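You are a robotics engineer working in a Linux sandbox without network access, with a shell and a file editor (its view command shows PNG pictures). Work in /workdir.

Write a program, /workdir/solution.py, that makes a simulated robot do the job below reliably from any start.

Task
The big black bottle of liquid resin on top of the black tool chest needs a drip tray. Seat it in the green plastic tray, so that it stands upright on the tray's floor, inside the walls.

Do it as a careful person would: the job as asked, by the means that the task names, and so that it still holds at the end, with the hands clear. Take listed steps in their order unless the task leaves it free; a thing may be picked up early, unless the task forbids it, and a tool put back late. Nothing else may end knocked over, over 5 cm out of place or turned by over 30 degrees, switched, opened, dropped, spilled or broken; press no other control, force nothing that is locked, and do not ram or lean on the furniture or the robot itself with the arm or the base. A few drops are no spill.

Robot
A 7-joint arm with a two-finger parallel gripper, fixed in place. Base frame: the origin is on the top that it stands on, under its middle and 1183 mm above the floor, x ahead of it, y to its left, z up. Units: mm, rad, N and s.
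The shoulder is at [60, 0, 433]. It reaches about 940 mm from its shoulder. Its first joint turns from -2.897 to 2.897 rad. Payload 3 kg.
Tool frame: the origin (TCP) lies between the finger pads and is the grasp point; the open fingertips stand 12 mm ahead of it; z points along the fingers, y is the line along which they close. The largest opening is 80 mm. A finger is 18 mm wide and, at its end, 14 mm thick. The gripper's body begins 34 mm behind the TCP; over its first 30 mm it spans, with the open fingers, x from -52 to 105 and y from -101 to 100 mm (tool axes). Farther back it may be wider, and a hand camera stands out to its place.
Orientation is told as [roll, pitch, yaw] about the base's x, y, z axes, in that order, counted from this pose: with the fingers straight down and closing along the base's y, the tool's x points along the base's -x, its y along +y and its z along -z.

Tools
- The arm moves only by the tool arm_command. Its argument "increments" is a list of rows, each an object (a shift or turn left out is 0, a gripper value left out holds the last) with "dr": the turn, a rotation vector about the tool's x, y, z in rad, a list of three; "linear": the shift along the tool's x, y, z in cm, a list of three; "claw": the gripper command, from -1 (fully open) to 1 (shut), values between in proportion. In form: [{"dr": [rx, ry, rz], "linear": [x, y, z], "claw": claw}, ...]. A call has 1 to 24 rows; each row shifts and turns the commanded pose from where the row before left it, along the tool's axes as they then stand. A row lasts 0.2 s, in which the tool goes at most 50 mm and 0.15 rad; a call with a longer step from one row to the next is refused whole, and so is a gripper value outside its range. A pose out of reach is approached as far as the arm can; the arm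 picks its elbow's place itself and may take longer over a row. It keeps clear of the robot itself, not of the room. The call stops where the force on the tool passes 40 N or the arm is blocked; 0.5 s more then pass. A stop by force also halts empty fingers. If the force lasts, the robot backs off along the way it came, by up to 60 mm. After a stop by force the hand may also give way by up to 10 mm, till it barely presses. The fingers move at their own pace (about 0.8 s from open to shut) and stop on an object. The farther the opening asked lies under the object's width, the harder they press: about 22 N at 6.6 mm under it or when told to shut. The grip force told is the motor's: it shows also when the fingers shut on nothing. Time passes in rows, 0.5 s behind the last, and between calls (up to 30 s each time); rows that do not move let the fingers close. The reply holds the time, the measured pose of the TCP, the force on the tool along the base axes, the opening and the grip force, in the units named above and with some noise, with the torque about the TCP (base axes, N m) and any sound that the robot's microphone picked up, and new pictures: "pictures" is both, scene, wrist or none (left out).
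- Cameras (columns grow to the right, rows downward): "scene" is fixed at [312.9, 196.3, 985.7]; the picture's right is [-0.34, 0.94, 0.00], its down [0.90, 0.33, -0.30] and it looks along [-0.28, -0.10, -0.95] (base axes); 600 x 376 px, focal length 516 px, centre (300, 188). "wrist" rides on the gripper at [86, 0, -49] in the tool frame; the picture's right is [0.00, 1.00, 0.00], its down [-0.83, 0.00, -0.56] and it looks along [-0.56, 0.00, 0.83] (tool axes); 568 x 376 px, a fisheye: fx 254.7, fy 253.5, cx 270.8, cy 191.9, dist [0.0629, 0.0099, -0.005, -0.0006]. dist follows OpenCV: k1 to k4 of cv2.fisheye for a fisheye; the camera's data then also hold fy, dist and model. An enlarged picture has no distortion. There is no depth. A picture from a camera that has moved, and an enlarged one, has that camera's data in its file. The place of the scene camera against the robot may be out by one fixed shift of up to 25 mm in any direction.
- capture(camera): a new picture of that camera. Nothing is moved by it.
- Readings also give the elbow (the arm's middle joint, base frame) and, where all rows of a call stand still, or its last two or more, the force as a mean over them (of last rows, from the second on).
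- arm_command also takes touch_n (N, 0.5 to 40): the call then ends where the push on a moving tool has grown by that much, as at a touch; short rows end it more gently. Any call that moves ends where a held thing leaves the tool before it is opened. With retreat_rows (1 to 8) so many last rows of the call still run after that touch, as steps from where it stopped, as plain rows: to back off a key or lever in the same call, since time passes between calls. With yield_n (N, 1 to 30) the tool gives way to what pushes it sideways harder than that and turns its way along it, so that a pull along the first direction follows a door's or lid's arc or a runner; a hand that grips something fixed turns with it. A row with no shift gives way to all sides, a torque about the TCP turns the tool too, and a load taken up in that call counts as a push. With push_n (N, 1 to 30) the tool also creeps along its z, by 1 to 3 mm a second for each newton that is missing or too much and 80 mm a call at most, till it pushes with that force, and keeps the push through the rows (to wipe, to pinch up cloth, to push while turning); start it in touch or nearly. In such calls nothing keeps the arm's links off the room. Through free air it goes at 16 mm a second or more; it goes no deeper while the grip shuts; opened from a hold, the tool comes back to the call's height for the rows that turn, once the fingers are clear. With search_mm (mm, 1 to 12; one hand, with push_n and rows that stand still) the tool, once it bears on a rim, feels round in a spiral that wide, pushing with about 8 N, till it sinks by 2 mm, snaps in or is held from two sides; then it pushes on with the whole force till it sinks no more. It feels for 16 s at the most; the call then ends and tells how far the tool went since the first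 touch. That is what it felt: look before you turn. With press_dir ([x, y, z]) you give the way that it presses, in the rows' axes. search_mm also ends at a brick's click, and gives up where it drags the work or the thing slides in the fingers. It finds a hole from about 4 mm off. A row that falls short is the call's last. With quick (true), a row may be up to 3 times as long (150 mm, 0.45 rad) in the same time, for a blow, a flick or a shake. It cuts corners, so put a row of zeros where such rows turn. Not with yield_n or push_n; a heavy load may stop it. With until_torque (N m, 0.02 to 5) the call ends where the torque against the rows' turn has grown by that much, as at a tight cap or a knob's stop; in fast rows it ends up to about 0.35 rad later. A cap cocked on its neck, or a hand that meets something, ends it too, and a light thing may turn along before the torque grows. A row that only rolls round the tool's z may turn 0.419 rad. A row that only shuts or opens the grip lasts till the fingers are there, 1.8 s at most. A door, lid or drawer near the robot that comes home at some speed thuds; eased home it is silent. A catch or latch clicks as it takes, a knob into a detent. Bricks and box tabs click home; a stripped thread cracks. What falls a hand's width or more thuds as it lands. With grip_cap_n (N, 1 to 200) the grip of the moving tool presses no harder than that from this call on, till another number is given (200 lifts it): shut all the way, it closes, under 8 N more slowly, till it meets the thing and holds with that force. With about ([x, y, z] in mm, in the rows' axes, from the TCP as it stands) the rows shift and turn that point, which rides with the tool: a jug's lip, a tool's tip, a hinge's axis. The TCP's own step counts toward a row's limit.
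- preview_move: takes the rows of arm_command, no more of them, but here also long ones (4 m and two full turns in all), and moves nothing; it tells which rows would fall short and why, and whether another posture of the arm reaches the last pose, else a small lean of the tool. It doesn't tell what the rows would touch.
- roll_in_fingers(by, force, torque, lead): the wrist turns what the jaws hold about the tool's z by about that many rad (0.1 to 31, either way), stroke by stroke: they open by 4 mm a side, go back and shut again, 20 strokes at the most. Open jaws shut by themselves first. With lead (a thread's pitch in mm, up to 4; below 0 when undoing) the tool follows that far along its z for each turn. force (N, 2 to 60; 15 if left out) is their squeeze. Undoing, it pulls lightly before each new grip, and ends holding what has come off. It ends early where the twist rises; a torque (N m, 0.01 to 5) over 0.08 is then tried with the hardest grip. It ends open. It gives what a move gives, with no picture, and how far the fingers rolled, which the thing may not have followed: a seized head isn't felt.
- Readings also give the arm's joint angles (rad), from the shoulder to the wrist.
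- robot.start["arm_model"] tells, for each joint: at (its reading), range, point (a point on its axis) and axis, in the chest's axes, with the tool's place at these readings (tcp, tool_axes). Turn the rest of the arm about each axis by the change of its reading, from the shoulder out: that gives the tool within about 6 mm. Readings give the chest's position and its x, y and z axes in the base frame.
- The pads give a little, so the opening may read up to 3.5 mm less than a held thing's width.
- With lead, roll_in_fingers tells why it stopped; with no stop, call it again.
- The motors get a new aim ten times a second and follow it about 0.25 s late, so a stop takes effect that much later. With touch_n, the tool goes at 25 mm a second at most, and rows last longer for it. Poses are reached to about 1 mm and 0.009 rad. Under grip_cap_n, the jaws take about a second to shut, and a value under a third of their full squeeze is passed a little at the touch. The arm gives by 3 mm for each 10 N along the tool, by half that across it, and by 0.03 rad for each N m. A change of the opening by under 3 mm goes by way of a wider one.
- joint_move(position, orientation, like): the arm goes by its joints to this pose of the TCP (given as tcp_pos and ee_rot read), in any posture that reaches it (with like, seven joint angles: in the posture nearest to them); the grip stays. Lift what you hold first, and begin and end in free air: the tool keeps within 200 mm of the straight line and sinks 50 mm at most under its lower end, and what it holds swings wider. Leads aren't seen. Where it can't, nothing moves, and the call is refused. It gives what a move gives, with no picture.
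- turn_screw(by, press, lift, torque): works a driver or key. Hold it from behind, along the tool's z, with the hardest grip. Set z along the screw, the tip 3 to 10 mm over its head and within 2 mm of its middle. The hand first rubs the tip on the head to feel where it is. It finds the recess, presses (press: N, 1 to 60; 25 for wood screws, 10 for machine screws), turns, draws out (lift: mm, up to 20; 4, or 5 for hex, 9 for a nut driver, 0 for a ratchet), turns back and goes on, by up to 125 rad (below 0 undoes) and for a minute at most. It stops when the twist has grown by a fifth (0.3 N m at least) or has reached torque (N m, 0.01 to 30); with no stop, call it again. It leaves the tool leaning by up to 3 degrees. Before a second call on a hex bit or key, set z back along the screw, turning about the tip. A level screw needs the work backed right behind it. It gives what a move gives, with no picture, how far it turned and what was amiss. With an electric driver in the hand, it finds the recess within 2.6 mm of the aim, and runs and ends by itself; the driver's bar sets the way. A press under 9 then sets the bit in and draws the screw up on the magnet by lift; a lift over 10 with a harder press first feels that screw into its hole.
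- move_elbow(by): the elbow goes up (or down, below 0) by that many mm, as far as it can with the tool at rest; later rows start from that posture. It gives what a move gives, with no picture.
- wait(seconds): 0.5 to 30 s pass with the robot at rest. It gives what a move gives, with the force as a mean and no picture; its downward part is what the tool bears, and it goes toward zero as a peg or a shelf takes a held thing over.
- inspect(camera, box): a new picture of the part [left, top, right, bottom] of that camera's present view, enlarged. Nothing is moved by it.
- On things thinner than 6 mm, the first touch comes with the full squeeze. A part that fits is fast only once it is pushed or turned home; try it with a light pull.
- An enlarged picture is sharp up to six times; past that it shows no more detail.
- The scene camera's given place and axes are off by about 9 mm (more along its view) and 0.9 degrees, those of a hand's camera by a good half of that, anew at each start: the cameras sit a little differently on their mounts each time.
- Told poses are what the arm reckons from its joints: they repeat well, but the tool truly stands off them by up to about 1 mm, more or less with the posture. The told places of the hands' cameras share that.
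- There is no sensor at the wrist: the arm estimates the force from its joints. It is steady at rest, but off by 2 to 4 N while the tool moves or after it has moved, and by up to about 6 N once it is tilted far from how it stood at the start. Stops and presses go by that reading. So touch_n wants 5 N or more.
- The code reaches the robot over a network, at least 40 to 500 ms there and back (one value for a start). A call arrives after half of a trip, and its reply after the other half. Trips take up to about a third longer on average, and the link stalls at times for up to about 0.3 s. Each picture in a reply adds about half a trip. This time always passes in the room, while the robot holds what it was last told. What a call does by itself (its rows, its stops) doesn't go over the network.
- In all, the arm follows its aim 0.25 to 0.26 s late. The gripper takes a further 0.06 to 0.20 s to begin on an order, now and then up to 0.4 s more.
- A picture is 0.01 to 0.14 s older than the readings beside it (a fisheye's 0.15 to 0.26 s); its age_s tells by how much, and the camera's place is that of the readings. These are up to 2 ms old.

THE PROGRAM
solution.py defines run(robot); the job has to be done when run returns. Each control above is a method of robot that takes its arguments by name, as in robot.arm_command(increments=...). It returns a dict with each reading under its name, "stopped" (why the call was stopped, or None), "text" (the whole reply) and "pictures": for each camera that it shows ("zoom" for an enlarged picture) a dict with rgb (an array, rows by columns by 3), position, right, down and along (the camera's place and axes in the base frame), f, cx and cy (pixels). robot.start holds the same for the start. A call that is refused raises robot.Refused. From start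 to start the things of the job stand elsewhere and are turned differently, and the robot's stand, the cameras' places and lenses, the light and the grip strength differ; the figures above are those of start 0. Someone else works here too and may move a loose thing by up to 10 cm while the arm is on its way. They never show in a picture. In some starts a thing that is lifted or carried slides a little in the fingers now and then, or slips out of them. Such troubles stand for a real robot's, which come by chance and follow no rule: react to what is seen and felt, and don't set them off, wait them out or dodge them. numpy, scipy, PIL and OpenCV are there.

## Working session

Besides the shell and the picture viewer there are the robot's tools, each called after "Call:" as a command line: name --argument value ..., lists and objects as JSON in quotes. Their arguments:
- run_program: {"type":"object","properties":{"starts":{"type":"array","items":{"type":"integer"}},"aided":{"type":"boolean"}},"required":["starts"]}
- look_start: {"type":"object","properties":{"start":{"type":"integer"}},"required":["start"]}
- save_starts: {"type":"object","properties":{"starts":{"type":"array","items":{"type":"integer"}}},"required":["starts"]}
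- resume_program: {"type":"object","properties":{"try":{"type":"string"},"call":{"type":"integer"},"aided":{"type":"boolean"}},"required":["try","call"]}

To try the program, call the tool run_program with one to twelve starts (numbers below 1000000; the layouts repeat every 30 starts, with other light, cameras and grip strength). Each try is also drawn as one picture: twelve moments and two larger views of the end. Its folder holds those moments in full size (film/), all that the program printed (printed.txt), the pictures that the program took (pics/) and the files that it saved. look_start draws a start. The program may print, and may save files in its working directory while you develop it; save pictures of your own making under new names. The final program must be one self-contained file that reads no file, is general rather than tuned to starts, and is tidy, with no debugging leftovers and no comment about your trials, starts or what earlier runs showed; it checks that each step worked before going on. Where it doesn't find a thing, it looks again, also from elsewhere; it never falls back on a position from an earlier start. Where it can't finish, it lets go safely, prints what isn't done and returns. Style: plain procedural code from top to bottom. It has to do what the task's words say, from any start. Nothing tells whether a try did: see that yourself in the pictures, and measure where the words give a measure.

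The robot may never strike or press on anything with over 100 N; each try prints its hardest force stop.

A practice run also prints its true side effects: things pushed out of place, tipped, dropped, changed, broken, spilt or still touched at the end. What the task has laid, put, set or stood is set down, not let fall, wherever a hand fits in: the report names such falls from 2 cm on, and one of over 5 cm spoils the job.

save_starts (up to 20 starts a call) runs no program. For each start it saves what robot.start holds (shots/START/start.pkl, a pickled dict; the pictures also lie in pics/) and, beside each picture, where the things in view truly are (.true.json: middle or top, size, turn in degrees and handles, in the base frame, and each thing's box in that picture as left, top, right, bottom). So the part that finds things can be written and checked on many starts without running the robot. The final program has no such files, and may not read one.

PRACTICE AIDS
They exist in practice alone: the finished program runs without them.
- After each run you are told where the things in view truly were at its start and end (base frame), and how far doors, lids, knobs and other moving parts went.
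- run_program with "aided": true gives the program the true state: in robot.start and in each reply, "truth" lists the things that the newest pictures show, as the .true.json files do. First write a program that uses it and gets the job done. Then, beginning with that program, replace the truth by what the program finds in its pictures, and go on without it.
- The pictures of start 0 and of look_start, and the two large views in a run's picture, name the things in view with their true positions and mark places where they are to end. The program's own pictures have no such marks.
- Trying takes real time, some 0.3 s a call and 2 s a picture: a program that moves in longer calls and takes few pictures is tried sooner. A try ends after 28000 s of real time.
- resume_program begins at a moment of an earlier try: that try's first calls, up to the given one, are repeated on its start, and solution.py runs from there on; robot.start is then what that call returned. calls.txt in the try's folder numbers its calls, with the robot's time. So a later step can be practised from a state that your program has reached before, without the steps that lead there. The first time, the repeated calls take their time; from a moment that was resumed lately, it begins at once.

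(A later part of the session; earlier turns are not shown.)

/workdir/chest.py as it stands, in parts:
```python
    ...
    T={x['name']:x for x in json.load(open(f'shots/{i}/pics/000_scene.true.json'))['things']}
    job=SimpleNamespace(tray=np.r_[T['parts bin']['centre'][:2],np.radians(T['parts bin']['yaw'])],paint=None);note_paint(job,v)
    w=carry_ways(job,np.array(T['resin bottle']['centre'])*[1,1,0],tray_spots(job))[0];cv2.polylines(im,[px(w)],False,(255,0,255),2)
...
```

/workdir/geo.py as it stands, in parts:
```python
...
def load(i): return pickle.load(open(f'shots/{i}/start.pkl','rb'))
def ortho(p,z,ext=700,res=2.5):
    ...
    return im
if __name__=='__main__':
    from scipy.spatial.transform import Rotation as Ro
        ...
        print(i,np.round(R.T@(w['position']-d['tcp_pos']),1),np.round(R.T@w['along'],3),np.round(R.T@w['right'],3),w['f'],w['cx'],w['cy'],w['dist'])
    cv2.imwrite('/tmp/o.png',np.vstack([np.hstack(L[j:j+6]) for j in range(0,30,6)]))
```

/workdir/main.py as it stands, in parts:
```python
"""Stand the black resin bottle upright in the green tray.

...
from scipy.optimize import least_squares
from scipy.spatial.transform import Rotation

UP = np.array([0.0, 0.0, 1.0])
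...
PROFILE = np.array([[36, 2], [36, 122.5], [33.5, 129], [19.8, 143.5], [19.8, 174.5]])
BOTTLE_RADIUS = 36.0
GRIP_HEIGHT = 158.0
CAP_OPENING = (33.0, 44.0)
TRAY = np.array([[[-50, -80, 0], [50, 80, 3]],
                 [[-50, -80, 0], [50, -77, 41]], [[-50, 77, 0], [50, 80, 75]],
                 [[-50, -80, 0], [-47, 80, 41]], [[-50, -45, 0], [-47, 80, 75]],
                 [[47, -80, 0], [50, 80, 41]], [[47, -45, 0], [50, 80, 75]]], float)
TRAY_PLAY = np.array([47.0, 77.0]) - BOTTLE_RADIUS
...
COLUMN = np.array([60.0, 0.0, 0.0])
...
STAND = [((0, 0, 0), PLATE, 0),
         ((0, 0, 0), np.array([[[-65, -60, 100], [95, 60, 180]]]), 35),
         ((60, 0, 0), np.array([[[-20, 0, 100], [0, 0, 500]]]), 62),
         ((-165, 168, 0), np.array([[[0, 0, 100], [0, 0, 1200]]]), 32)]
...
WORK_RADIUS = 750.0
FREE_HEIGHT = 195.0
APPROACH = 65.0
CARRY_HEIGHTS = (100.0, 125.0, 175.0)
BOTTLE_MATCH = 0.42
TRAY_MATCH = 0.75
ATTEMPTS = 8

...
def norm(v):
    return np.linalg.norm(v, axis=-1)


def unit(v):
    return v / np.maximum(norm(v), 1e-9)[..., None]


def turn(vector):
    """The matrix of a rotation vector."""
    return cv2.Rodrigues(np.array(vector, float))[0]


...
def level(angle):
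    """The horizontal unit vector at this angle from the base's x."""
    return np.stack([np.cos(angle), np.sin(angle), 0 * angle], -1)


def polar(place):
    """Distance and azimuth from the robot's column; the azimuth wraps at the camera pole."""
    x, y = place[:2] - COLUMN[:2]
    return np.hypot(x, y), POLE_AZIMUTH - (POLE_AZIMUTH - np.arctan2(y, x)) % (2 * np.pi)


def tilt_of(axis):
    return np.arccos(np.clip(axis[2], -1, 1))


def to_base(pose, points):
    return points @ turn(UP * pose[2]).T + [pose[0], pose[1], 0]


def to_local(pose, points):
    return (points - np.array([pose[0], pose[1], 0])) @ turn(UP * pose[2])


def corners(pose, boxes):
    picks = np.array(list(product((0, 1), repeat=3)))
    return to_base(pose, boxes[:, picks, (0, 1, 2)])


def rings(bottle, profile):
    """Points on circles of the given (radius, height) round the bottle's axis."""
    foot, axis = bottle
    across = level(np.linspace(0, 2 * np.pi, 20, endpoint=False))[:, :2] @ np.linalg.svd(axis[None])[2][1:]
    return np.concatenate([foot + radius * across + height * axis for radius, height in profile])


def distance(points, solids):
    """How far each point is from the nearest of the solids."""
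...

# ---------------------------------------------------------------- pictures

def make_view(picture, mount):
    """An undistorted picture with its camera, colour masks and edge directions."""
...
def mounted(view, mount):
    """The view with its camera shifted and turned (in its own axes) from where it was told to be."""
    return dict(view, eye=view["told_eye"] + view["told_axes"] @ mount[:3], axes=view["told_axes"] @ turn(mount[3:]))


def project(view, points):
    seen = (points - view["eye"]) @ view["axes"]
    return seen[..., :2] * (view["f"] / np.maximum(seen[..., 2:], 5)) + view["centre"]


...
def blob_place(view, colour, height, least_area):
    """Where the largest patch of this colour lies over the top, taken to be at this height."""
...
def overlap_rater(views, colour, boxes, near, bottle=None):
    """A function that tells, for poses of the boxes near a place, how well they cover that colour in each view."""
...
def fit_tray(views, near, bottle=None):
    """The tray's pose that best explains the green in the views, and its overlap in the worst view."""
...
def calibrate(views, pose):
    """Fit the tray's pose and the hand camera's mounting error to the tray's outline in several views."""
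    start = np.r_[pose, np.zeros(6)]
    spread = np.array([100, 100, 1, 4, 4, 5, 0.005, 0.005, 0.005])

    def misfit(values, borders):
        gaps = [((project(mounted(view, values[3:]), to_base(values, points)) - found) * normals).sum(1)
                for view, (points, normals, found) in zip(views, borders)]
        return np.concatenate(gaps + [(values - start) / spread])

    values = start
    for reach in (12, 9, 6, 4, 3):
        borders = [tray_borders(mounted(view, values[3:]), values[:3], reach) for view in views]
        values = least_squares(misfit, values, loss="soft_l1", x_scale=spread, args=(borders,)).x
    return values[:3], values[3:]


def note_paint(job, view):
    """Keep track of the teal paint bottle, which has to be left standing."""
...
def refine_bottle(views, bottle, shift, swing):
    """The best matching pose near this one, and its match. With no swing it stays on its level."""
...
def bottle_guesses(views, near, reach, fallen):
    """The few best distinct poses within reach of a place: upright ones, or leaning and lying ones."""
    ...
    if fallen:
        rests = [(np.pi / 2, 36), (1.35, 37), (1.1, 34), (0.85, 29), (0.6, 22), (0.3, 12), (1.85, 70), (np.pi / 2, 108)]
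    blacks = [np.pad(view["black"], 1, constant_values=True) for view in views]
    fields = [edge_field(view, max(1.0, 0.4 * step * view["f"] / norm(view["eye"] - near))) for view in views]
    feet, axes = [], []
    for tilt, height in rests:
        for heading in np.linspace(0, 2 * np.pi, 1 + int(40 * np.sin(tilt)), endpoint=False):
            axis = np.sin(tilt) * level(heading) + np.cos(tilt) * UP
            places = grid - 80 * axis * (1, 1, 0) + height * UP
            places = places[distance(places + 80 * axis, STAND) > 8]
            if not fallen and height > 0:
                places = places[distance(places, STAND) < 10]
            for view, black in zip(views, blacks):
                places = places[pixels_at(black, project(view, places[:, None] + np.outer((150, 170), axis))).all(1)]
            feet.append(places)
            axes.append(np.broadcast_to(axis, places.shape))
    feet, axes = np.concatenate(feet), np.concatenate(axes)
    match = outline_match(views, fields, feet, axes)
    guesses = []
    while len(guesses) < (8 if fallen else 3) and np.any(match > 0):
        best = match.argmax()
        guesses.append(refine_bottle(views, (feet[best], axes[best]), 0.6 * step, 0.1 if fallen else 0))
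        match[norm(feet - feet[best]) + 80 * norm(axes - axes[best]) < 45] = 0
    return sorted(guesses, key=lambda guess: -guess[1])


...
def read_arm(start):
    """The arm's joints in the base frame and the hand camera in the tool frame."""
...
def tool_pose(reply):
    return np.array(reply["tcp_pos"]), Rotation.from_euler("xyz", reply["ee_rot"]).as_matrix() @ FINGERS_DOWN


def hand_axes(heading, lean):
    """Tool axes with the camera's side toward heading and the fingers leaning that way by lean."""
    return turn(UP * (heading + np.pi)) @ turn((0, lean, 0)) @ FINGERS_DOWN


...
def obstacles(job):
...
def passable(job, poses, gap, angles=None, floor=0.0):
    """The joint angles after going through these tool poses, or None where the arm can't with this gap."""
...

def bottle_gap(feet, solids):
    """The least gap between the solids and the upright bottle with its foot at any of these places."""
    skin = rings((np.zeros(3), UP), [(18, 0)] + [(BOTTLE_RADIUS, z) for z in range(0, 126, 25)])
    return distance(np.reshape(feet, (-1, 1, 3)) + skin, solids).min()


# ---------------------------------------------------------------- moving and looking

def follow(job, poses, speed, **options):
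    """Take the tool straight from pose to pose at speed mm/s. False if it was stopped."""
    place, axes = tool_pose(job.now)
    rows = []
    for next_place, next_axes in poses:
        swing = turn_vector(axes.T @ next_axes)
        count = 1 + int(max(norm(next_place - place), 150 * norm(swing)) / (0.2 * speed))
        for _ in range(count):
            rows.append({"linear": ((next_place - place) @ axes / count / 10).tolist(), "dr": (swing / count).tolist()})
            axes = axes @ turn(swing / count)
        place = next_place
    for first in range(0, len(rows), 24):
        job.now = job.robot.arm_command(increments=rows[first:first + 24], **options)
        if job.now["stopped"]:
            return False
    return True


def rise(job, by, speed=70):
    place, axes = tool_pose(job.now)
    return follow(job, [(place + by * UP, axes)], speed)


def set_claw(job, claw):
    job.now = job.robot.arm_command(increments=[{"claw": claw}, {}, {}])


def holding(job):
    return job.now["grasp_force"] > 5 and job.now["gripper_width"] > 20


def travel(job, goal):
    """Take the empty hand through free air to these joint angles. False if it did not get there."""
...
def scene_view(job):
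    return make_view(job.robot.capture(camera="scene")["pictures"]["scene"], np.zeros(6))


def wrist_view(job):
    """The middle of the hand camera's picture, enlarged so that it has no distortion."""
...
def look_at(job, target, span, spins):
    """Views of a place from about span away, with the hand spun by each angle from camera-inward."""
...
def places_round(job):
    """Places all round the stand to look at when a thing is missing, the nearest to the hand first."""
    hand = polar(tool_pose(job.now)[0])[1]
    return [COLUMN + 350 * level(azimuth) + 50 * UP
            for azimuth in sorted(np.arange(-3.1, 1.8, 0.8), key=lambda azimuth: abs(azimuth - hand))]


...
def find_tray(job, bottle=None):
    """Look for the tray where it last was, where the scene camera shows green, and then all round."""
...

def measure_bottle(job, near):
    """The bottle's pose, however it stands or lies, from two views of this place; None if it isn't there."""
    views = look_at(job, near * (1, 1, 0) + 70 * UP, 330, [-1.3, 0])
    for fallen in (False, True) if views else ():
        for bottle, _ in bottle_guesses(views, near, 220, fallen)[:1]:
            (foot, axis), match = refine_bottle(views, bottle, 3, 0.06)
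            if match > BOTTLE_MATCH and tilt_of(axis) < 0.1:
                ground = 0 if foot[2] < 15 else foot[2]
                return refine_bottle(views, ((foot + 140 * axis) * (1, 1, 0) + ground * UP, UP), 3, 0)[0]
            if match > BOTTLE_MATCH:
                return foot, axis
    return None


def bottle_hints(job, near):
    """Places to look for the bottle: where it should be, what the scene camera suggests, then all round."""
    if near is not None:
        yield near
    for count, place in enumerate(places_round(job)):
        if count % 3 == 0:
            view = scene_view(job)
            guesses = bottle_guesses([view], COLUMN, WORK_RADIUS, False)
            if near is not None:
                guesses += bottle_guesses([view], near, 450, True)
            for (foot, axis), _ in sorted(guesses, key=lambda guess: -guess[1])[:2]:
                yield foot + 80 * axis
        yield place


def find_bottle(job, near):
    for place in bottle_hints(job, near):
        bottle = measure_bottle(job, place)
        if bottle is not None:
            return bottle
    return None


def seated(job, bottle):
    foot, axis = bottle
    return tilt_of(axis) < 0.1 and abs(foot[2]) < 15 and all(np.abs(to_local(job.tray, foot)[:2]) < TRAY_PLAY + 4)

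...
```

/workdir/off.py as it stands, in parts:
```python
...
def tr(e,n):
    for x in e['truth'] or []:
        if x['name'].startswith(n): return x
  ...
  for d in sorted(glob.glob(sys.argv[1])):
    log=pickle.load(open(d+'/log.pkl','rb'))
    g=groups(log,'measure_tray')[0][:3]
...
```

```bash
cd /workdir && cp main.py main_v2.py && python3 - <<'E'
s=open('main.py').read()
def rep(a,b):
    global s
    assert s.count(a)==1,(s.count(a),a)
    s=s.replace(a,b)
def between(a,b,new):
    global s
    i=s.index(a);j=s.index(b,i) if b else len(s)
    s=s[:i]+new+s[j:]
rep('from scipy.spatial.transform','from scipy.spatial import ConvexHull\nfrom scipy.spatial.transform')
rep('''BOTTLE_RADIUS = 36.0
GRIP_HEIGHT = 158.0
CAP_OPENING = (33.0, 44.0)
''','''BOTTLE_RADIUS, CAP_RADIUS = PROFILE[[0, -1], 0]
MIDDLE_HEIGHT = 75.0
GRIP_HEIGHT = 158.0
''')
rep('CARRY_HEIGHTS = (100.0, 125.0, 175.0)','CARRY_HEIGHTS = np.array([45.0, 100.0, 125.0, 177.0])')
rep('''    spread = np.array([100, 100, 1, 4, 4, 5, 0.005, 0.005, 0.005])''','''    spread = np.array([100, 100, 1, 3.5, 3.5, 4.5, 0.005, 0.005, 0.005])''')
rep('''        gaps = [((project(mounted(view, values[3:]), to_base(values, points)) - found) * normals).sum(1)
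                for view, (points, normals, found) in zip(views, borders)]
        return np.concatenate(gaps + [(values - start) / spread])
''','''        gaps = np.concatenate([((project(mounted(view, values[3:]), to_base(values, points)) - found) * normals).sum(1)
                               for view, (points, normals, found) in zip(views, borders)])
        # Gaps of over a pixel weigh less, since they mostly come from things in front of the tray.
        return np.r_[0.5 * gaps / np.sqrt(np.hypot(gaps, 1)), (values - start) / spread]
''')
rep('values, loss="soft_l1", x_scale','values, x_scale')
rep('''            places = grid - 80 * axis * (1, 1, 0) + height * UP
            places = places[distance(places + 80 * axis, STAND) > 8]
''','''            places = grid - MIDDLE_HEIGHT * axis * (1, 1, 0) + height * UP
            middles = places + MIDDLE_HEIGHT * axis
            places = places[(distance(middles, STAND[:1]) > 8) & (distance(middles, STAND[1:]) > 28)]
''')
rep('+ 80 * norm(axes - axes[best])','+ MIDDLE_HEIGHT * norm(axes - axes[best])')
between('def bottle_gap','# ---------------------------------------------------------------- moving','''def standing_gap(feet, solids):
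    """The gap between the solids and the upright bottle, for each place of its foot."""
    widened = [(pose, boxes, radius + BOTTLE_RADIUS) for pose, boxes, radius in solids]
    return distance(feet[..., None, :] + np.outer(np.arange(0, 126, 25), UP), widened).min(-1)


def fallen_gaps(job, feet, axes):
    """The gaps between the obstacles and four balls that fill the bottle, the cap's last, for each pose."""
    balls = feet[..., None, :] + np.array([[25], [60], [100], [GRIP_HEIGHT]]) * axes[..., None, :]
    return distance(balls, obstacles(job)) - (37, 37, 37, 24)


def comes_free(job, feet, axes):
    """Whether the fallen bottle, which may touch things at first, stays clear of them through these poses."""
    gaps = fallen_gaps(job, feet, axes).min(-1)
    return all(gaps >= min(gaps[0] - 5, 10))


def overhang(job, places):
    """How far places lie outside the area that is known to be the top, because things have rested there."""
    rests = job.rests + list(corners(job.tray, TRAY[:1])[0]) + ([] if job.paint is None else [job.paint])
    sides = ConvexHull(np.array(rests)[:, :2]).equations
    return np.maximum((places[..., :2] @ sides[:, :2].T + sides[:, 2]).max(-1), 0)


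''')
rep('''    """Take the tool straight from pose to pose at speed mm/s. False if it was stopped."""
    place, axes = tool_pose(job.now)
    rows = []
''','''    """Take the tool straight from pose to pose at speed mm/s. False if it was stopped or lost its hold."""
    place, axes = tool_pose(job.now)
    held, rows = holding(job), []
''')
rep('''        if job.now["stopped"]:
            return False
    return True


def rise(job, by, speed=70):
    place, axes = tool_pose(job.now)
    return follow(job, [(place + by * UP, axes)], speed)
''','''        if job.now["stopped"] or (held and not holding(job)):
            return False
    return True


def go_to_height(job, height, speed, **options):
    place, axes = tool_pose(job.now)
    return follow(job, [(place * (1, 1, 0) + height * UP, axes)], speed, **options)
''')
rep('''def tilt_of(axis):
    return np.arccos(np.clip(axis[2], -1, 1))
''','''def tilt_of(axis):
    return np.arccos(np.clip(axis[2], -1, 1))


def upright(axis):
    return tilt_of(axis) < 0.12
''')
between('def measure_bottle',None,'''def measure_bottle(job, near):
    """The bottle's pose, however it stands or lies, from two views of this place; None if it isn't there."""
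    views = look_at(job, near * (1, 1, 0) + MIDDLE_HEIGHT * UP, 330, [-1.3, 0])
    for fallen in (False, True) if views else ():
        for bottle, _ in bottle_guesses(views, near, 220, fallen)[:1]:
            (foot, axis), match = refine_bottle(views, bottle, 3, 0.06)
            if match > BOTTLE_MATCH and upright(axis):
                ground = 0 if foot[2] < 15 else foot[2]
                return refine_bottle(views, ((foot + 140 * axis) * (1, 1, 0) + ground * UP, UP), 3, 0)[0]
            if match > BOTTLE_MATCH:
                return foot, axis
    return None


def bottle_hints(job, likely):
    """Places to look for the bottle: the likely ones, what the scene camera suggests, then all round."""
    yield from likely
    for count, place in enumerate(places_round(job)):
        if count % 3 == 0:
            view = scene_view(job)
            guesses = bottle_guesses([view], COLUMN, WORK_RADIUS, False)
            if job.home is not None:
                guesses += bottle_guesses([view], likely[0], 400, True)
            for (foot, axis), _ in sorted(guesses, key=lambda guess: -guess[1])[:2]:
                yield foot + MIDDLE_HEIGHT * axis
        yield place


def find_bottle(job, likely):
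    """The bottle's pose or None. Where it rests on the top is noted, and where it stands becomes its home."""
    for place in bottle_hints(job, likely):
        bottle = measure_bottle(job, place)
        if bottle is not None:
            job.rests += [point for point in rings(bottle, PROFILE[:2]) if point[2] < 6]
            if upright(bottle[1]) and bottle[0][2] < 15:
                job.home = bottle[0]
            return bottle
    return None


def seated(job, bottle):
    foot, axis = bottle
    return upright(axis) and abs(foot[2]) < 15 and all(np.abs(to_local(job.tray, foot)[:2]) < TRAY_PLAY + 4)


# ---------------------------------------------------------------- planning

def cheapest_first(options):
    return [option for _, option in sorted(options, key=lambda pair: pair[0])]


def tray_spots(job):
    """Places on the tray's middle line that the bottle can be lowered to, the best first."""
    spots = to_base(job.tray, np.array([(0.0, y, 0) for y in (0, -10, 10, -20, 20, -30, 30)]))
    return cheapest_first(zip(-np.minimum(standing_gap(spots, STAND), 18), spots))[:3]


def routes(job, start, end):
    """Ways for the bottle's foot round the column and clear of all things; short, low ones over the top first."""
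    (r0, a0), (r1, a1) = polar(start), polar(end)
    share = np.linspace(0, 1, 2 + int(np.hypot(r1 - r0, (a1 - a0) * (r0 + r1) / 2) / 22))
    found = []
    for bulge, early in product(range(-150, 151, 15), (1, 0.5)) if len(share) > 2 else [(0, 1)]:
        radii = np.maximum(r0 + (r1 - r0) * share + bulge * np.sin(np.pi * share ** early), min(r0, r1, 190))
        track = COLUMN + radii[:, None] * level(a0 + (a1 - a0) * share)
        legs = norm(np.diff(track, axis=0))
        needed = np.minimum(standing_gap(start, obstacles(job)) - 3 + 0.25 * np.r_[0, legs.cumsum()], 20)
        clear = standing_gap(track[:, None] + np.outer(CARRY_HEIGHTS, UP), obstacles(job)) > needed[:, None]
        tiers = np.maximum.accumulate(clear.argmax(1))[1:]
        for lowest in range(tiers[0], len(CARRY_HEIGHTS)) if clear[:, -1].all() else ():
            heights = CARRY_HEIGHTS[np.maximum(tiers, lowest)]
            feet = np.repeat(track, 2, 0)[1:-1] + np.outer(np.repeat(heights, 2), UP)
            feet = feet[np.r_[True, norm(np.diff(feet, axis=0)) > 0]]
            found.append((legs @ (1 + heights / 60 + overhang(job, track[1:]) / 50) + 3 * heights[-1], feet))
    return cheapest_first(found)


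def carry_ways(job, start, spots):
    ranked = [routes(job, start, spot) for spot in spots]
    return [ways[rank] for ways in ranked for rank in (0, 3, 10, 30) if rank < len(ways)]


def plan_carry(job, ways, axes, hang, angles, gap):
    """Tool poses that take the upright bottle along one of the ways; hang is its foot in the tool frame."""
    for twist, feet in product((0, 0.4, -0.4, 0.9, -0.9, 1.5, -1.5, 2.3, -2.3), ways):
        yaws = np.array([polar(foot)[1] for foot in feet]) + np.linspace(0, twist, len(feet))
        turned = [turn(UP * (yaw - yaws[0])) @ axes for yaw in yaws]
        poses = [(foot - tool @ hang, tool) for foot, tool in zip(feet, turned)]
        lowered = [(poses[-1][0] - share * feet[-1][2] * UP, turned[-1]) for share in (0.5, 1)]
        if passable(job, lowered, gap) is not None and passable(job, poses + lowered, gap, angles) is not None:
            return poses
    return None


def plan_reach(job, poses, back, gap):
    """Joint angles in free air, in the direction back from the first pose, and after the last; or None."""
    grip, axes = poses[0]
    above = grip + back * max(APPROACH, FREE_HEIGHT + 25 - grip[2]) / max(back[2], 0.5)
    start = passable(job, [(grip, axes), (above, axes)], gap)
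    path = [(place, axes) for place in np.linspace(above, grip, 7)] + poses
    end = None if start is None else passable(job, path + [(poses[-1][0] + 50 * UP, poses[-1][1])], gap, start)
    return None if end is None else (start, end)


def upright_grips(foot):
    """Ways to take the standing bottle by its cap: (tool poses, where its foot then is), the plainest first."""
    inward = polar(foot)[1] + np.pi
    choices = list(product((0, 0.5, -0.5, 1, -1, 1.5, -1.5), (0, 0.2, 0.35, 0.5, 0.65, 0.8)))
    choices += [(np.pi + spin, -lean) for spin, lean in choices]
    return cheapest_first((abs(spin) + abs(lean), ([(foot + GRIP_HEIGHT * UP, hand_axes(inward + spin, lean))], foot))
                          for spin, lean in choices)


def righting_grips(job, foot, axis):
    """Ways to take the fallen bottle by its cap, drag it as far as it needs room, and tip it up over its rim.

    The fingers lean toward the foot by `first` and end at `last`; what the hand doesn't turn,
    the cap turns between the pads.
    """
    tilt, heading = tilt_of(axis), np.arctan2(axis[1], axis[0])
    ahead = level(heading)
    dragged, tipped = np.clip([np.arange(13) / 3, np.arange(-3, 10) / 9], 0, 1)[..., None]
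    axes = ahead * np.sin(tilt * (1 - tipped)) + UP * np.cos(tilt * (1 - tipped))
    to_rim = BOTTLE_RADIUS * np.cross(np.cross(UP, ahead), axes)
    grips = []
    for drag in (0, 25, 50, 85, 130):
        feet = foot + to_rim[0] - to_rim + drag * dragged * ahead
        if not comes_free(job, feet, axes):
            continue
        cramped = 10 - min(standing_gap(feet[-1], obstacles(job)), 10) + overhang(job, feet[-1]) / 30
        for side, first, last in product((1, -1), np.arange(-0.8, 1.1, 0.2), np.arange(-0.8, 0.9, 0.2)):
            pivot = tilt - first + last
            if -0.9 < tilt - first < 1.4 and pivot > -0.15:
                poses = [(cap, hand_axes(heading + np.pi * (side > 0), side * lean))
                         for cap, lean in zip(feet + GRIP_HEIGHT * axes, first + (last - first) * tipped[:, 0])]
                cost = abs(pivot) + 0.3 * abs(last) + 0.4 * abs(first) + drag / 200 + 0.4 * cramped
                grips.append((cost, (poses, feet[-1])))
    return cheapest_first(grips)


def plan_pick(job, bottle):
    """Joint angles above the cap and the tool poses from the grip on, such that the carry is possible too."""
    foot, axis = bottle
    grips = upright_grips(foot) if upright(axis) else righting_grips(job, foot, axis)
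    spots = tray_spots(job) + ([] if upright(axis) or job.home is None else [job.home])
    ways = {}
    for gap, (poses, stood) in product((15, 4), grips):
        reach = plan_reach(job, poses, UP, gap)
        if reach:
            if tuple(stood) not in ways:
                ways[tuple(stood)] = carry_ways(job, stood, spots)
            place, axes = poses[-1]
            if plan_carry(job, ways[tuple(stood)], axes, (stood - place) @ axes, reach[1], gap):
                return reach[0], poses
    return None


def open_places(job, middle, heading):
    """Places for the lying bottle's middle, each with its turn from heading; near ones with much room first."""
    line = np.arange(-WORK_RADIUS, WORK_RADIUS, 45)
    x, y, swings = (grid.ravel() for grid in np.meshgrid(line, line, np.arange(-2, 2.1, 0.5)))
    middles, axes = np.stack([x, y, 0 * x + BOTTLE_RADIUS], 1), level(heading + swings)
    feet = middles - MIDDLE_HEIGHT * axes
    gaps = fallen_gaps(job, feet, axes)
    costs = (0.15 * norm(middles - middle) + 12 * np.abs(swings) + np.maximum(90 - gaps, 0) @ (0.5, 0, 0, 1)
             + 0.5 * np.maximum(np.abs(norm(feet + GRIP_HEIGHT * axes - COLUMN) - 450) - 100, 0))
    good = (gaps.min(1) > 12) & (overhang(job, middles - 35 * axes) + overhang(job, middles + 35 * axes) == 0)
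    return cheapest_first(zip(costs[good], zip(middles[good], swings[good])))


def plan_shift(job, bottle):
    """Joint angles above the fallen bottle, and tool poses that take it by its body and lay it in the open."""
    foot, axis = bottle
    middle, heading, pitch = foot + MIDDLE_HEIGHT * axis, np.arctan2(axis[1], axis[0]), np.pi / 2 - tilt_of(axis)
    grips = []
    for roll, along, side in product((0, 0.25, -0.25, 0.45, -0.45), (0, -25, 25, -55), (1, -1)):
        axes = turn(axis * roll) @ hand_axes(heading + np.pi * (side > 0), -side * pitch)
        offset = along * axis - 5 * axes[:, 2]
        if plan_reach(job, [(middle + offset, axes)], -axes[:, 2], 3):
            grips.append((offset, axes))
    for (goal, swing), lift in product(open_places(job, middle, heading)[:60], (4, 45, 90, 120)):
        shares = np.r_[0, np.linspace(0, 1, 14), 1]
        middles = middle + np.outer(shares, (goal - middle) * (1, 1, 0)) + lift * UP
        middles[0], middles[-1] = middle, goal
        turns = np.array([turn(UP * swing * s) @ turn(level(heading + np.pi / 2) * pitch * s) for s in shares])
        for offset, axes in grips if comes_free(job, middles - MIDDLE_HEIGHT * turns @ axis, turns @ axis) else ():
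            poses = list(zip(middles + turns @ offset, turns @ axes))
            reach = plan_reach(job, poses, -axes[:, 2], 3) if lift < 10 or norm(offset) < 30 else None
            if reach:
                return reach[0], poses
    return None


# ---------------------------------------------------------------- the steps; each returns what went wrong, or None

def take_hold(job, bottle, start, poses, radius):
    """Go to the start angles, correct the poses by a last look, and grip at the first, where the bottle has this radius."""
    if not travel(job, start):
        return "the arm did not get above the bottle"
    foot, axis = bottle
    (seen_foot, seen_axis), match = refine_bottle([wrist_view(job)], bottle, 4, 0)
    poses[:] = [(place + seen_foot - foot, axes) for place, axes in poses]
    if match < 0.8 * BOTTLE_MATCH or norm(seen_foot - foot) > 12 or passable(job, poses[:1], 0, start) is None:
        return "things have moved"
    if not follow(job, poses[:1], 25, touch_n=8) and norm(tool_pose(job.now)[0] - poses[0][0]) > 5:
        return "the hand met something on its way to the bottle"
    set_claw(job, 1)
    if not holding(job) or abs(job.now["gripper_width"] + 1 - 2 * radius) > 5.5:
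        set_claw(job, -1)
        return "the fingers did not close on the bottle as they should"
    return None


def shift_into_open(job, bottle):
    """Lay the fallen bottle where the hand has room to right it."""
    plan = plan_shift(job, bottle)
    trouble = take_hold(job, bottle, *plan, BOTTLE_RADIUS) if plan else "the hand can't get at the fallen bottle"
    if trouble:
        return trouble
    follow(job, plan[1][1:-1], 50)
    if holding(job):
        go_to_height(job, BOTTLE_RADIUS - 5, 20, touch_n=8)
    set_claw(job, -1)
    return "the fallen bottle had to be moved into the open"


def pick_up(job, bottle):
    """Take the bottle by its cap, right it if it has fallen, and lift it a little."""
    plan = plan_pick(job, bottle)
    if plan is None:
        return "the hand can't get at the bottle's cap" if upright(bottle[1]) else shift_into_open(job, bottle)
    trouble = take_hold(job, bottle, *plan, CAP_RADIUS)
    if trouble:
        return trouble
    place, axes = plan[1][-1]
    lifted = follow(job, plan[1][1:] + [(place + CARRY_HEIGHTS[0] * UP, axes)], 60)
    if not holding(job):
        return "the bottle slipped out while it was lifted"
    return None if lifted else "the bottle caught on something"


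def held_bottle(job, view):
    """The pose of the bottle as it hangs in the fingers. If it isn't seen, the grip is read anew."""
    plumb = (tool_pose(job.now)[0] - GRIP_HEIGHT * UP, UP)
    seen, match = max((refine_bottle([view], (plumb[0] - slid * UP, UP), 4, 0.1) for slid in (0, 10, 20)),
                      key=lambda fit: fit[1])
    if match > 0.8 * BOTTLE_MATCH:
        return seen
    set_claw(job, 1)
    return plumb


def carry(job, bottle, spots):
    """Bring the held bottle, upright, above one of the spots."""
    if not holding(job):
        return "the bottle slipped out"
    foot, axis = bottle
    place, axes = tool_pose(job.now)
    righted = turn(unit(np.cross(axis, UP)) * tilt_of(axis)) @ axes
    ways, angles = carry_ways(job, foot, spots), np.array(job.now["joint angles"])
    for tool, gap in product((righted, axes), (15, 2)):
        poses = plan_carry(job, ways, tool, (foot - place) @ axes, angles, gap)
        if poses:
            arrived = follow(job, poses, 60) and norm(tool_pose(job.now)[0] - poses[-1][0]) < 8
            if not holding(job):
                return "the bottle slipped out while it was carried"
            return None if arrived else "the arm stopped short with the bottle"
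    return "there is no clear way to carry the bottle"


def bring_over_tray(job):
    """Carry, look, and correct until the bottle is seen to hang over the tray's floor."""
    bottle = held_bottle(job, wrist_view(job))
    for _ in range(5):
        trouble = carry(job, bottle, tray_spots(job))
        if trouble:
            return trouble
        view = wrist_view(job)
        bottle = held_bottle(job, view)
        known = overlap_rater([view], "green", TRAY, job.tray, bottle)([job.tray]).min()
        near = blob_place(view, "green", 35, 100)
        pose, match = (job.tray, 0) if near is None else fit_tray([view], near, bottle)
        if max(known, match) < 0.5:
            return "the tray isn't seen under the bottle"
        if match > known + 0.1:
            job.tray = pose
        elif min(norm((bottle[0] - spot)[:2]) for spot in tray_spots(job)) < 5:
            return None
    return "the bottle did not come to hang over the tray"


def set_down(job):
    """Lower the bottle until it bears on something, and let go only if that is lower than the tray's walls."""
    hover = job.now["tcp_pos"][2]
    if holding(job):
        go_to_height(job, GRIP_HEIGHT + 15, 25, touch_n=6)
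    for _ in range(5):
        before = job.now["tcp_pos"][2]
        touched = holding(job) and not go_to_height(job, GRIP_HEIGHT - 15, 10, touch_n=6)
        if not touched or before - job.now["tcp_pos"][2] < 2:
            break
    if not holding(job):
        return "the bottle slipped out while it was lowered"
    if not touched or job.now["tcp_pos"][2] > GRIP_HEIGHT + 36:
        go_to_height(job, hover, 50)
        return "the bottle did not come down on a floor"
    set_claw(job, -1)
    return None


def free_hand(job):
    """Get the open hand into free air; a bottle that is still held is first put back where it stood."""
    if holding(job) and job.home is not None and not carry(job, held_bottle(job, wrist_view(job)), [job.home]):
        set_down(job)
    if holding(job):
        go_to_height(job, BOTTLE_RADIUS, 20, touch_n=7)
    if job.now["gripper_width"] < 77:
        set_claw(job, -1)
    if job.now["tcp_pos"][2] < GRIP_HEIGHT + APPROACH - 5:
        go_to_height(job, GRIP_HEIGHT + APPROACH, 70)


def seat_bottle(job):
    overview = make_view(job.robot.start["pictures"]["scene"], np.zeros(6))
    note_paint(job, overview)
    if not find_tray(job):
        return "the green tray wasn't found"
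    bottle = find_bottle(job, [foot for (foot, _), _ in bottle_guesses([overview], COLUMN, WORK_RADIUS, False)[:1]])
    for _ in range(ATTEMPTS):
        if bottle is None:
            return "the resin bottle wasn't found"
        trouble = pick_up(job, bottle) or bring_over_tray(job) or set_down(job)
        free_hand(job)
        bottle = find_bottle(job, [tool_pose(job.now)[0], bottle[0]])
        if not find_tray(job, bottle):
            return "the green tray wasn't found again"
        if trouble is None and bottle is not None and seated(job, bottle):
            return None
        trouble = trouble or "the bottle isn't seen standing in the tray"
        print("Setback:", trouble)
    return trouble


def run(robot):
    job = SimpleNamespace(robot=robot, now=robot.start, arm=read_arm(robot.start), mount=np.zeros(6),
                          tray=None, paint=None, home=None, rests=[np.zeros(3)])
    try:
        trouble = seat_bottle(job)
    except robot.Refused as refusal:
        trouble = f"the robot refused a call ({refusal})"
        free_hand(job)
    print(f"Not done, the bottle is not seated in the tray: {trouble}." if trouble else "The bottle stands in the tray.")
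''')
rep('ATTEMPTS = 8','ATTEMPTS = 12')
rep('''    foot, axis = bottle
    (seen_foot, seen_axis), match = refine_bottle([wrist_view(job)], bottle, 4, 0)
    poses[:] = [(place + seen_foot - foot, axes) for place, axes in poses]
    if match < 0.8 * BOTTLE_MATCH or norm(seen_foot - foot) > 12 or''','''    (foot, _), match = refine_bottle([wrist_view(job)], bottle, 4, 0)
    poses[:] = [(place + foot - bottle[0], axes) for place, axes in poses]
    if match < 0.8 * BOTTLE_MATCH or norm(foot - bottle[0]) > 12 or''')
open('main.py','w').write(s)
E
cat > plantest.py <<'E'
from main import *;import pickle,json,time,glob
from geo import load,ortho
np.set_printoptions(precision=2,suppress=True,linewidth=170)
def mk(i):
    d=load(i);T={}
    for f in glob.glob(f'shots/{i}/pics/*.true.json'): T.update({x['name']:x for x in json.load(open(f))['things']})
    b=np.array(T['resin bottle']['centre'])*[1,1,0];p=T.get('acrylic paint bottle')
    job=SimpleNamespace(now=d,arm=read_arm(d),mount=np.zeros(6),tray=np.r_[T['parts bin']['centre'][:2],np.radians(T['parts bin']['yaw'])],paint=p and np.array(p['centre'])*(1,1,0),home=b,rests=[np.zeros(3)]+list(rings((b,UP),PROFILE[:1])))
    return d,job,b
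px=lambda P:np.int32(np.c_[P[:,0]+800,800-P[:,1]]/5)
if __name__=='__main__':
  L=[]
  for i in range(30):
    d,job,b=mk(i);t=time.time()
    p=plan_pick(job,(b,UP));t=time.time()-t
    w=carry_ways(job,b+45*UP,tray_spots(job));axes=p[1][0][1]
    poses=plan_carry(job,w,axes,-158*UP@axes,p[0],15) or plan_carry(job,w,axes,-158*UP@axes,p[0],2)
    F=np.array([q[0] for q in poses])-158*UP
    j2=SimpleNamespace(paint=None);note_paint(j2,make_view(d['pictures']['scene'],np.zeros(6)))
    print(i,'paint',job.paint,j2.paint,round(np.arccos(-axes[2,2]),2),F[:,2].round().astype(int),'%.1fs'%t)
    im=ortho(d['pictures']['scene'],0,800,5)
    for a,c in zip(F,F[1:]): cv2.polylines(im,[px(np.array([a,c]))],False,(0,255,255) if c[2]<50 else (255,0,255),2)
    cv2.putText(im,str(i),(5,25),0,.8,(0,0,255),2);L.append(im)
  cv2.imwrite('/tmp/o.png',np.vstack([np.hstack(L[j:j+6]) for j in range(0,30,6)]))
E
python3 plantest.py
```

```text
0 paint [455. 269.   0.] None 0.35 [ 45  45  45  45  45  45  45  45  45  45 100 100 100 100 100 100 100 100] 0.2s
1 paint None None 0.5 [ 45  45  45  45  45  45 100 100 100 100 100 100 100] 0.1s
2 paint None [ 122.83 -326.53    0.  ] 0.5 [ 45  45  45  45  45  45 100 100 100 100 100 100 100] 0.1s
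3 paint [ 498. -232.    0.] None 0.35 [ 45  45  45  45  45  45  45  45  45  45  45  45  45  45  45  45  45  45 100 100 100 100 100 100 100] 0.2s
4 paint None None 0.65 [ 45  45 100 100 100 100 100 100 100] 0.1s
5 paint [409.  81.   0.] None 0.5 [ 45  45  45  45  45  45  45  45  45  45  45  45  45  45  45  45  45  45  45  45  45  45  45  45  45  45  45  45 100 100 100 100 100 100] 0.2s
6 paint [ 514. -232.    0.] [ 503.88 -211.7     0.  ] 0.2 [ 45  45  45  45  45 100 100 100 100 100 100 100 100] 0.2s
7 paint None [468.45 -75.84   0.  ] 0.65 [ 45  45  45  45  45  45  45 100 100 100 100 100 100 100 100 100] 0.2s
8 paint [465. 137.   0.] [463.19 141.67   0.  ] 0.8 [ 45  45  45  45  45  45  45  45  45  45  45  45  45  45  45 100 100 100 100 100] 0.2s
9 paint [ 473. -180.    0.] [ 455.95 -160.5     0.  ] 0.65 [ 45  45  45  45  45  45  45  45  45  45  45  45  45  45  45  45  45 100 100 100 100 100] 0.2s
10 paint [-132. -496.    0.] [-131.81 -491.01    0.  ] 0.35 [ 45  45  45  45  45  45  45  45  45  45 100 100 100 100 100 100 100] 0.2s
11 paint None [553.52 215.56   0.  ] 0.65 [ 45  45  45  45  45  45  45  45  45  45  45  45  45 100 100 100 100 100 100] 0.2s
12 paint [ 215. -543.    0.] [ 186.22 -558.48    0.  ] 0.0 [ 45  45  45  45  45  45 100 100 100 100 100 100 100 100] 0.2s
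13 paint [-182. -404.    0.] [-170.53 -408.04    0.  ] 0.65 [ 45  45  45  45  45  45  45  45  45 100 100 100 100 100 100 100] 0.2s
14 paint None [348.34 237.25   0.  ] 0.5 [ 45  45  45  45  45  45  45  45  45 100 100 100 100 100 100 100 100] 0.2s
15 paint None [235.67 -83.64   0.  ] 0.35 [100 100 125 125 125 125 125 125 125 125 125 125 125 125 125 125 125 125 125 125 125 125 125 125 125 125 125 125 125 125 125 125 125 125 125 125 125 125 125 125 125 125
 125 125 125 125 125 125 125 125 125 125 125 125 125 125 125 125 125 125 125 125 125] 1.2s
16 paint [ 213. -541.    0.] [ 207.75 -546.77    0.  ] 0.35 [ 45  45  45  45  45  45 100 100 100 100 100 100] 0.1s
17 paint [475. 358.   0.] None 0.2 [ 45  45  45  45  45  45 100 100 100 100 100 100 100] 0.1s
18 paint None [ 212.95 -580.32    0.  ] 0.2 [ 45  45  45  45  45  45  45  45  45  45 100 100 100 100 100] 0.1s
19 paint None [529.05 334.88   0.  ] 0.35 [ 45  45  45  45  45  45  45  45  45 100 100 100 100 100 100 100] 0.1s
20 paint None [591.05 273.5    0.  ] 0.35 [ 45  45  45  45  45  45  45 100 100 100 100 100 100 100 100 100] 0.2s
21 paint None [448.9  284.07   0.  ] 0.0 [ 45  45  45 100 100 100 100 100 100 100 100] 0.1s
22 paint None [-129.31 -363.37    0.  ] 0.5 [ 45  45  45  45  45  45  45 100 100 100 100 100 100 100 100 100] 1.4s
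23 paint None [423.54 310.57   0.  ] 0.5 [ 45  45  45  45  45  45  45  45  45 100 100 100 100 100 100] 0.1s
24 paint [ 121. -449.    0.] [ 107.82 -438.48    0.  ] 0.35 [ 45  45  45  45  45  45  45  45  45  45  45 100 100 100 100 100 100 100] 0.2s
25 paint [ 323. -416.    0.] [ 324.43 -415.91    0.  ] 0.5 [ 45  45  45  45  45  45  45  45  45  45  45  45  45  45  45 100 100 100 100 100 100] 0.2s
26 paint None [492.91 295.41   0.  ] 0.35 [ 45  45  45  45  45  45  45  45 100 100 100 100 100 100 100] 0.1s
27 paint [378. 191.   0.] [389.52 194.9    0.  ] 0.5 [ 45  45  45  45  45  45  45 100 100 100 100 100 100] 0.1s
28 paint [ -96. -573.    0.] [-110.88 -546.78    0.  ] 0.65 [ 45  45  45  45  45  45  45  45  45 100 100 100 100 100 100 100] 0.2s
29 paint [314. 198.   0.] None 0.5 [ 45  45  45  45  45  45  45  45 100 100 100 100 100] 0.8s
```

View /tmp/o.png

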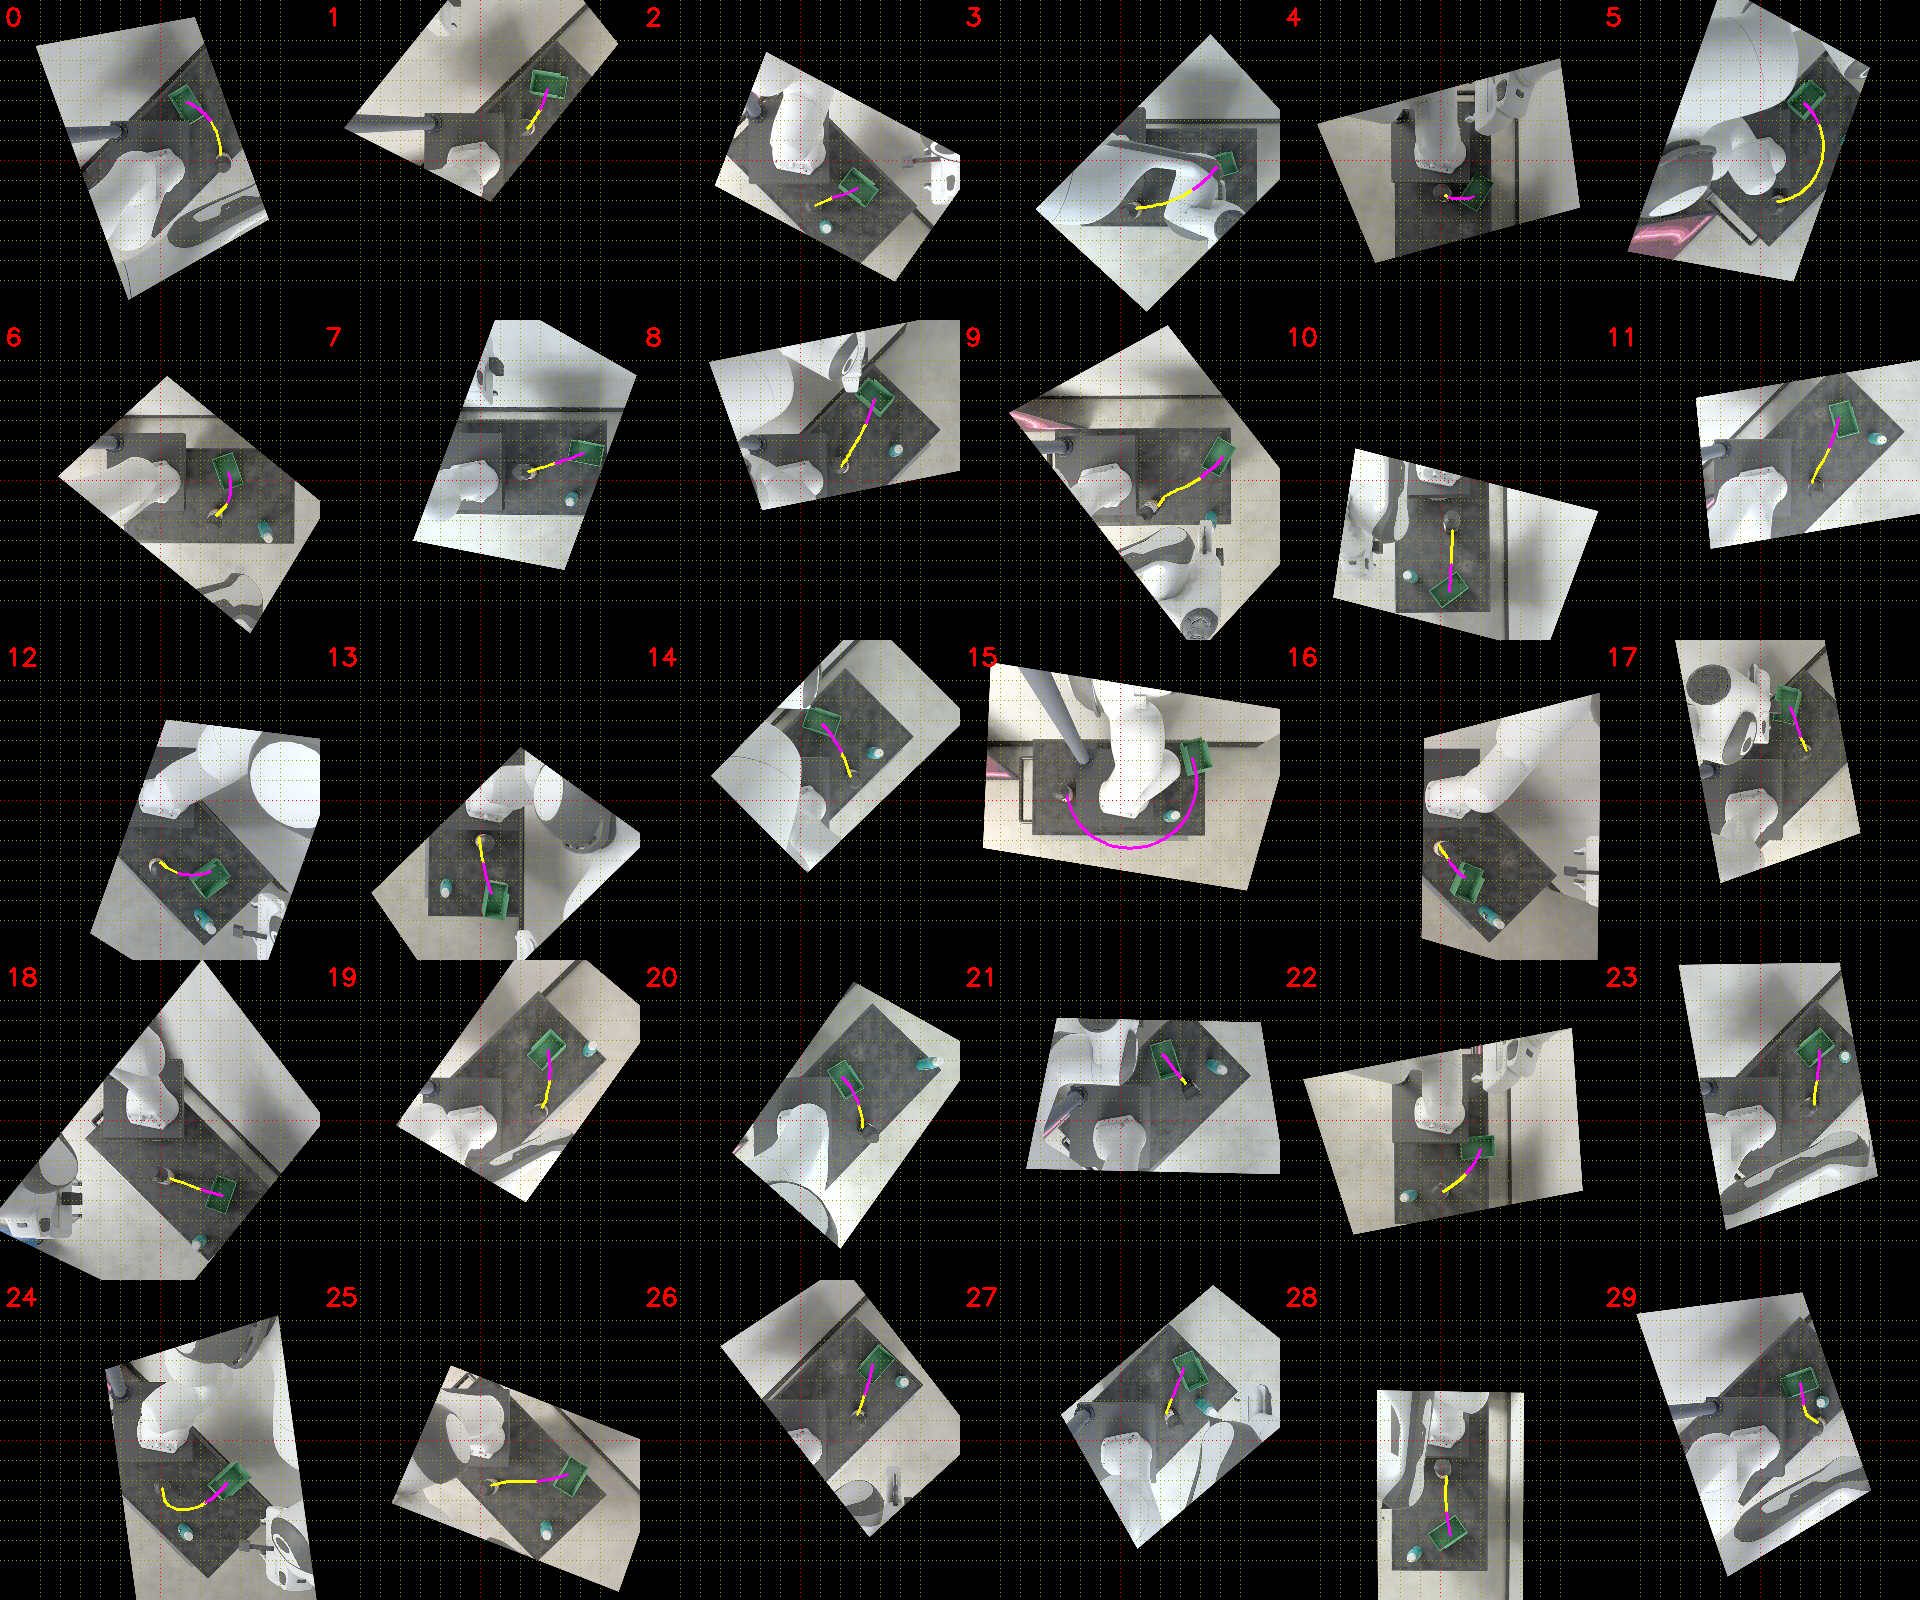

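```bash
cd /workdir && cat > painttest.py <<'E'
from off import *
L=[];E=[]
for d in sorted(glob.glob(sys.argv[1])):
    log=pickle.load(open(d+'/log.pkl','rb'));t=[tr(e,'acryl') for e in log if tr(e,'acryl')]
    if not t: print(d,'no truth');continue
    c=np.array(t[0]['centre']);job=SimpleNamespace(paint=None,paint_views=[]);out=[]
    for i,e in enumerate(log[:13]):
        if 'scene_view' in e['stack']: continue
        v=make_view(e['pic'],e['mount']);old=job.paint;note_paint(job,v)
        err=None if job.paint is None else norm(job.paint[:2]-c[:2])
        out.append(('%s:'%[s for s in e['stack'] if s not in('wrist_view','look_at')][0][:9])+('-' if err is None else '%.0f'%err+('*' if job.paint is not old else '')))
        u=np.int32(project(v,c))
        if i in(2,3,4,6,7,8) and (u>40).all() and (u<528).all() and len(L)<60:
            im=(255*(e['pic']['rgb'][...,::-1]/255.)**.6).astype('u1').copy()
            cs,_=cv2.findContours(v['teal'].astype('u1'),cv2.RETR_LIST,cv2.CHAIN_APPROX_NONE);cv2.drawContours(im,cs,-1,(0,0,255))
            im=np.pad(im,((90,90),(90,90),(0,0)));L.append(im[u[1]:u[1]+180,u[0]:u[0]+180])
    print(d[5:],' '.join(out).replace('measure_',''))
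while len(L)%10:L.append(L[0]*0)
cv2.imwrite('/tmp/o.png',np.vstack([np.hstack(L[j:j+10]) for j in range(0,len(L),10)]))
E
python3 painttest.py 'runs/008*'
```

```text
008_start12 run:33* t:5* t:6* t:8* b:3* b:3 pick_up:6* bring_ove:1* bring_ove:4* b:11* b:27*
008_start14 run:4* t:4 t:10* t:10 b:1* b:13* b:13 b:13 pick_up:17* bring_ove:17 bring_ove:17
008_start16 run:8* t:18* t:6* t:15* b:2* b:2 pick_up:2 bring_ove:2 bring_ove:2 b:4* b:13*
008_start17 run:- t:- t:23* t:23 b:23 b:26* pick_up:6* bring_ove:6 bring_ove:6 b:6 b:6
008_start18 run:16* t:16 t:1* t:13* b:13 b:13 b:13 b:13 pick_up:10* b:10 b:10
008_start2 run:13* t:35* t:16* t:9* b:9* b:8* pick_up:8* bring_ove:8 bring_ove:3* bring_ove:4* b:2*
008_start21 run:19* t:10* t:14* t:14 b:14 b:14 b:5* b:5 pick_up:5 bring_ove:5 bring_ove:4*
008_start23 run:15* t:26* t:11* t:11 b:11 b:24* pick_up:24 b:24 b:18* t:8* t:12*
008_start3 run:- t:11* t:11* t:11 b:6* b:6 pick_up:6 b:3* b:3 t:14* t:5*
008_start5 run:- t:4* t:11* t:11 b:11 b:11 pick_up:11 bring_ove:11 bring_ove:11 b:11 b:2*
008_start6 run:23* t:23 t:20* t:20 b:7* b:14* pick_up:3* bring_ove:3 bring_ove:3 free_hand:3 b:3
008_start9 run:26* t:26 t:10* t:10 b:10 b:10 b:23* b:19* b:11* b:8* pick_up:8
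```

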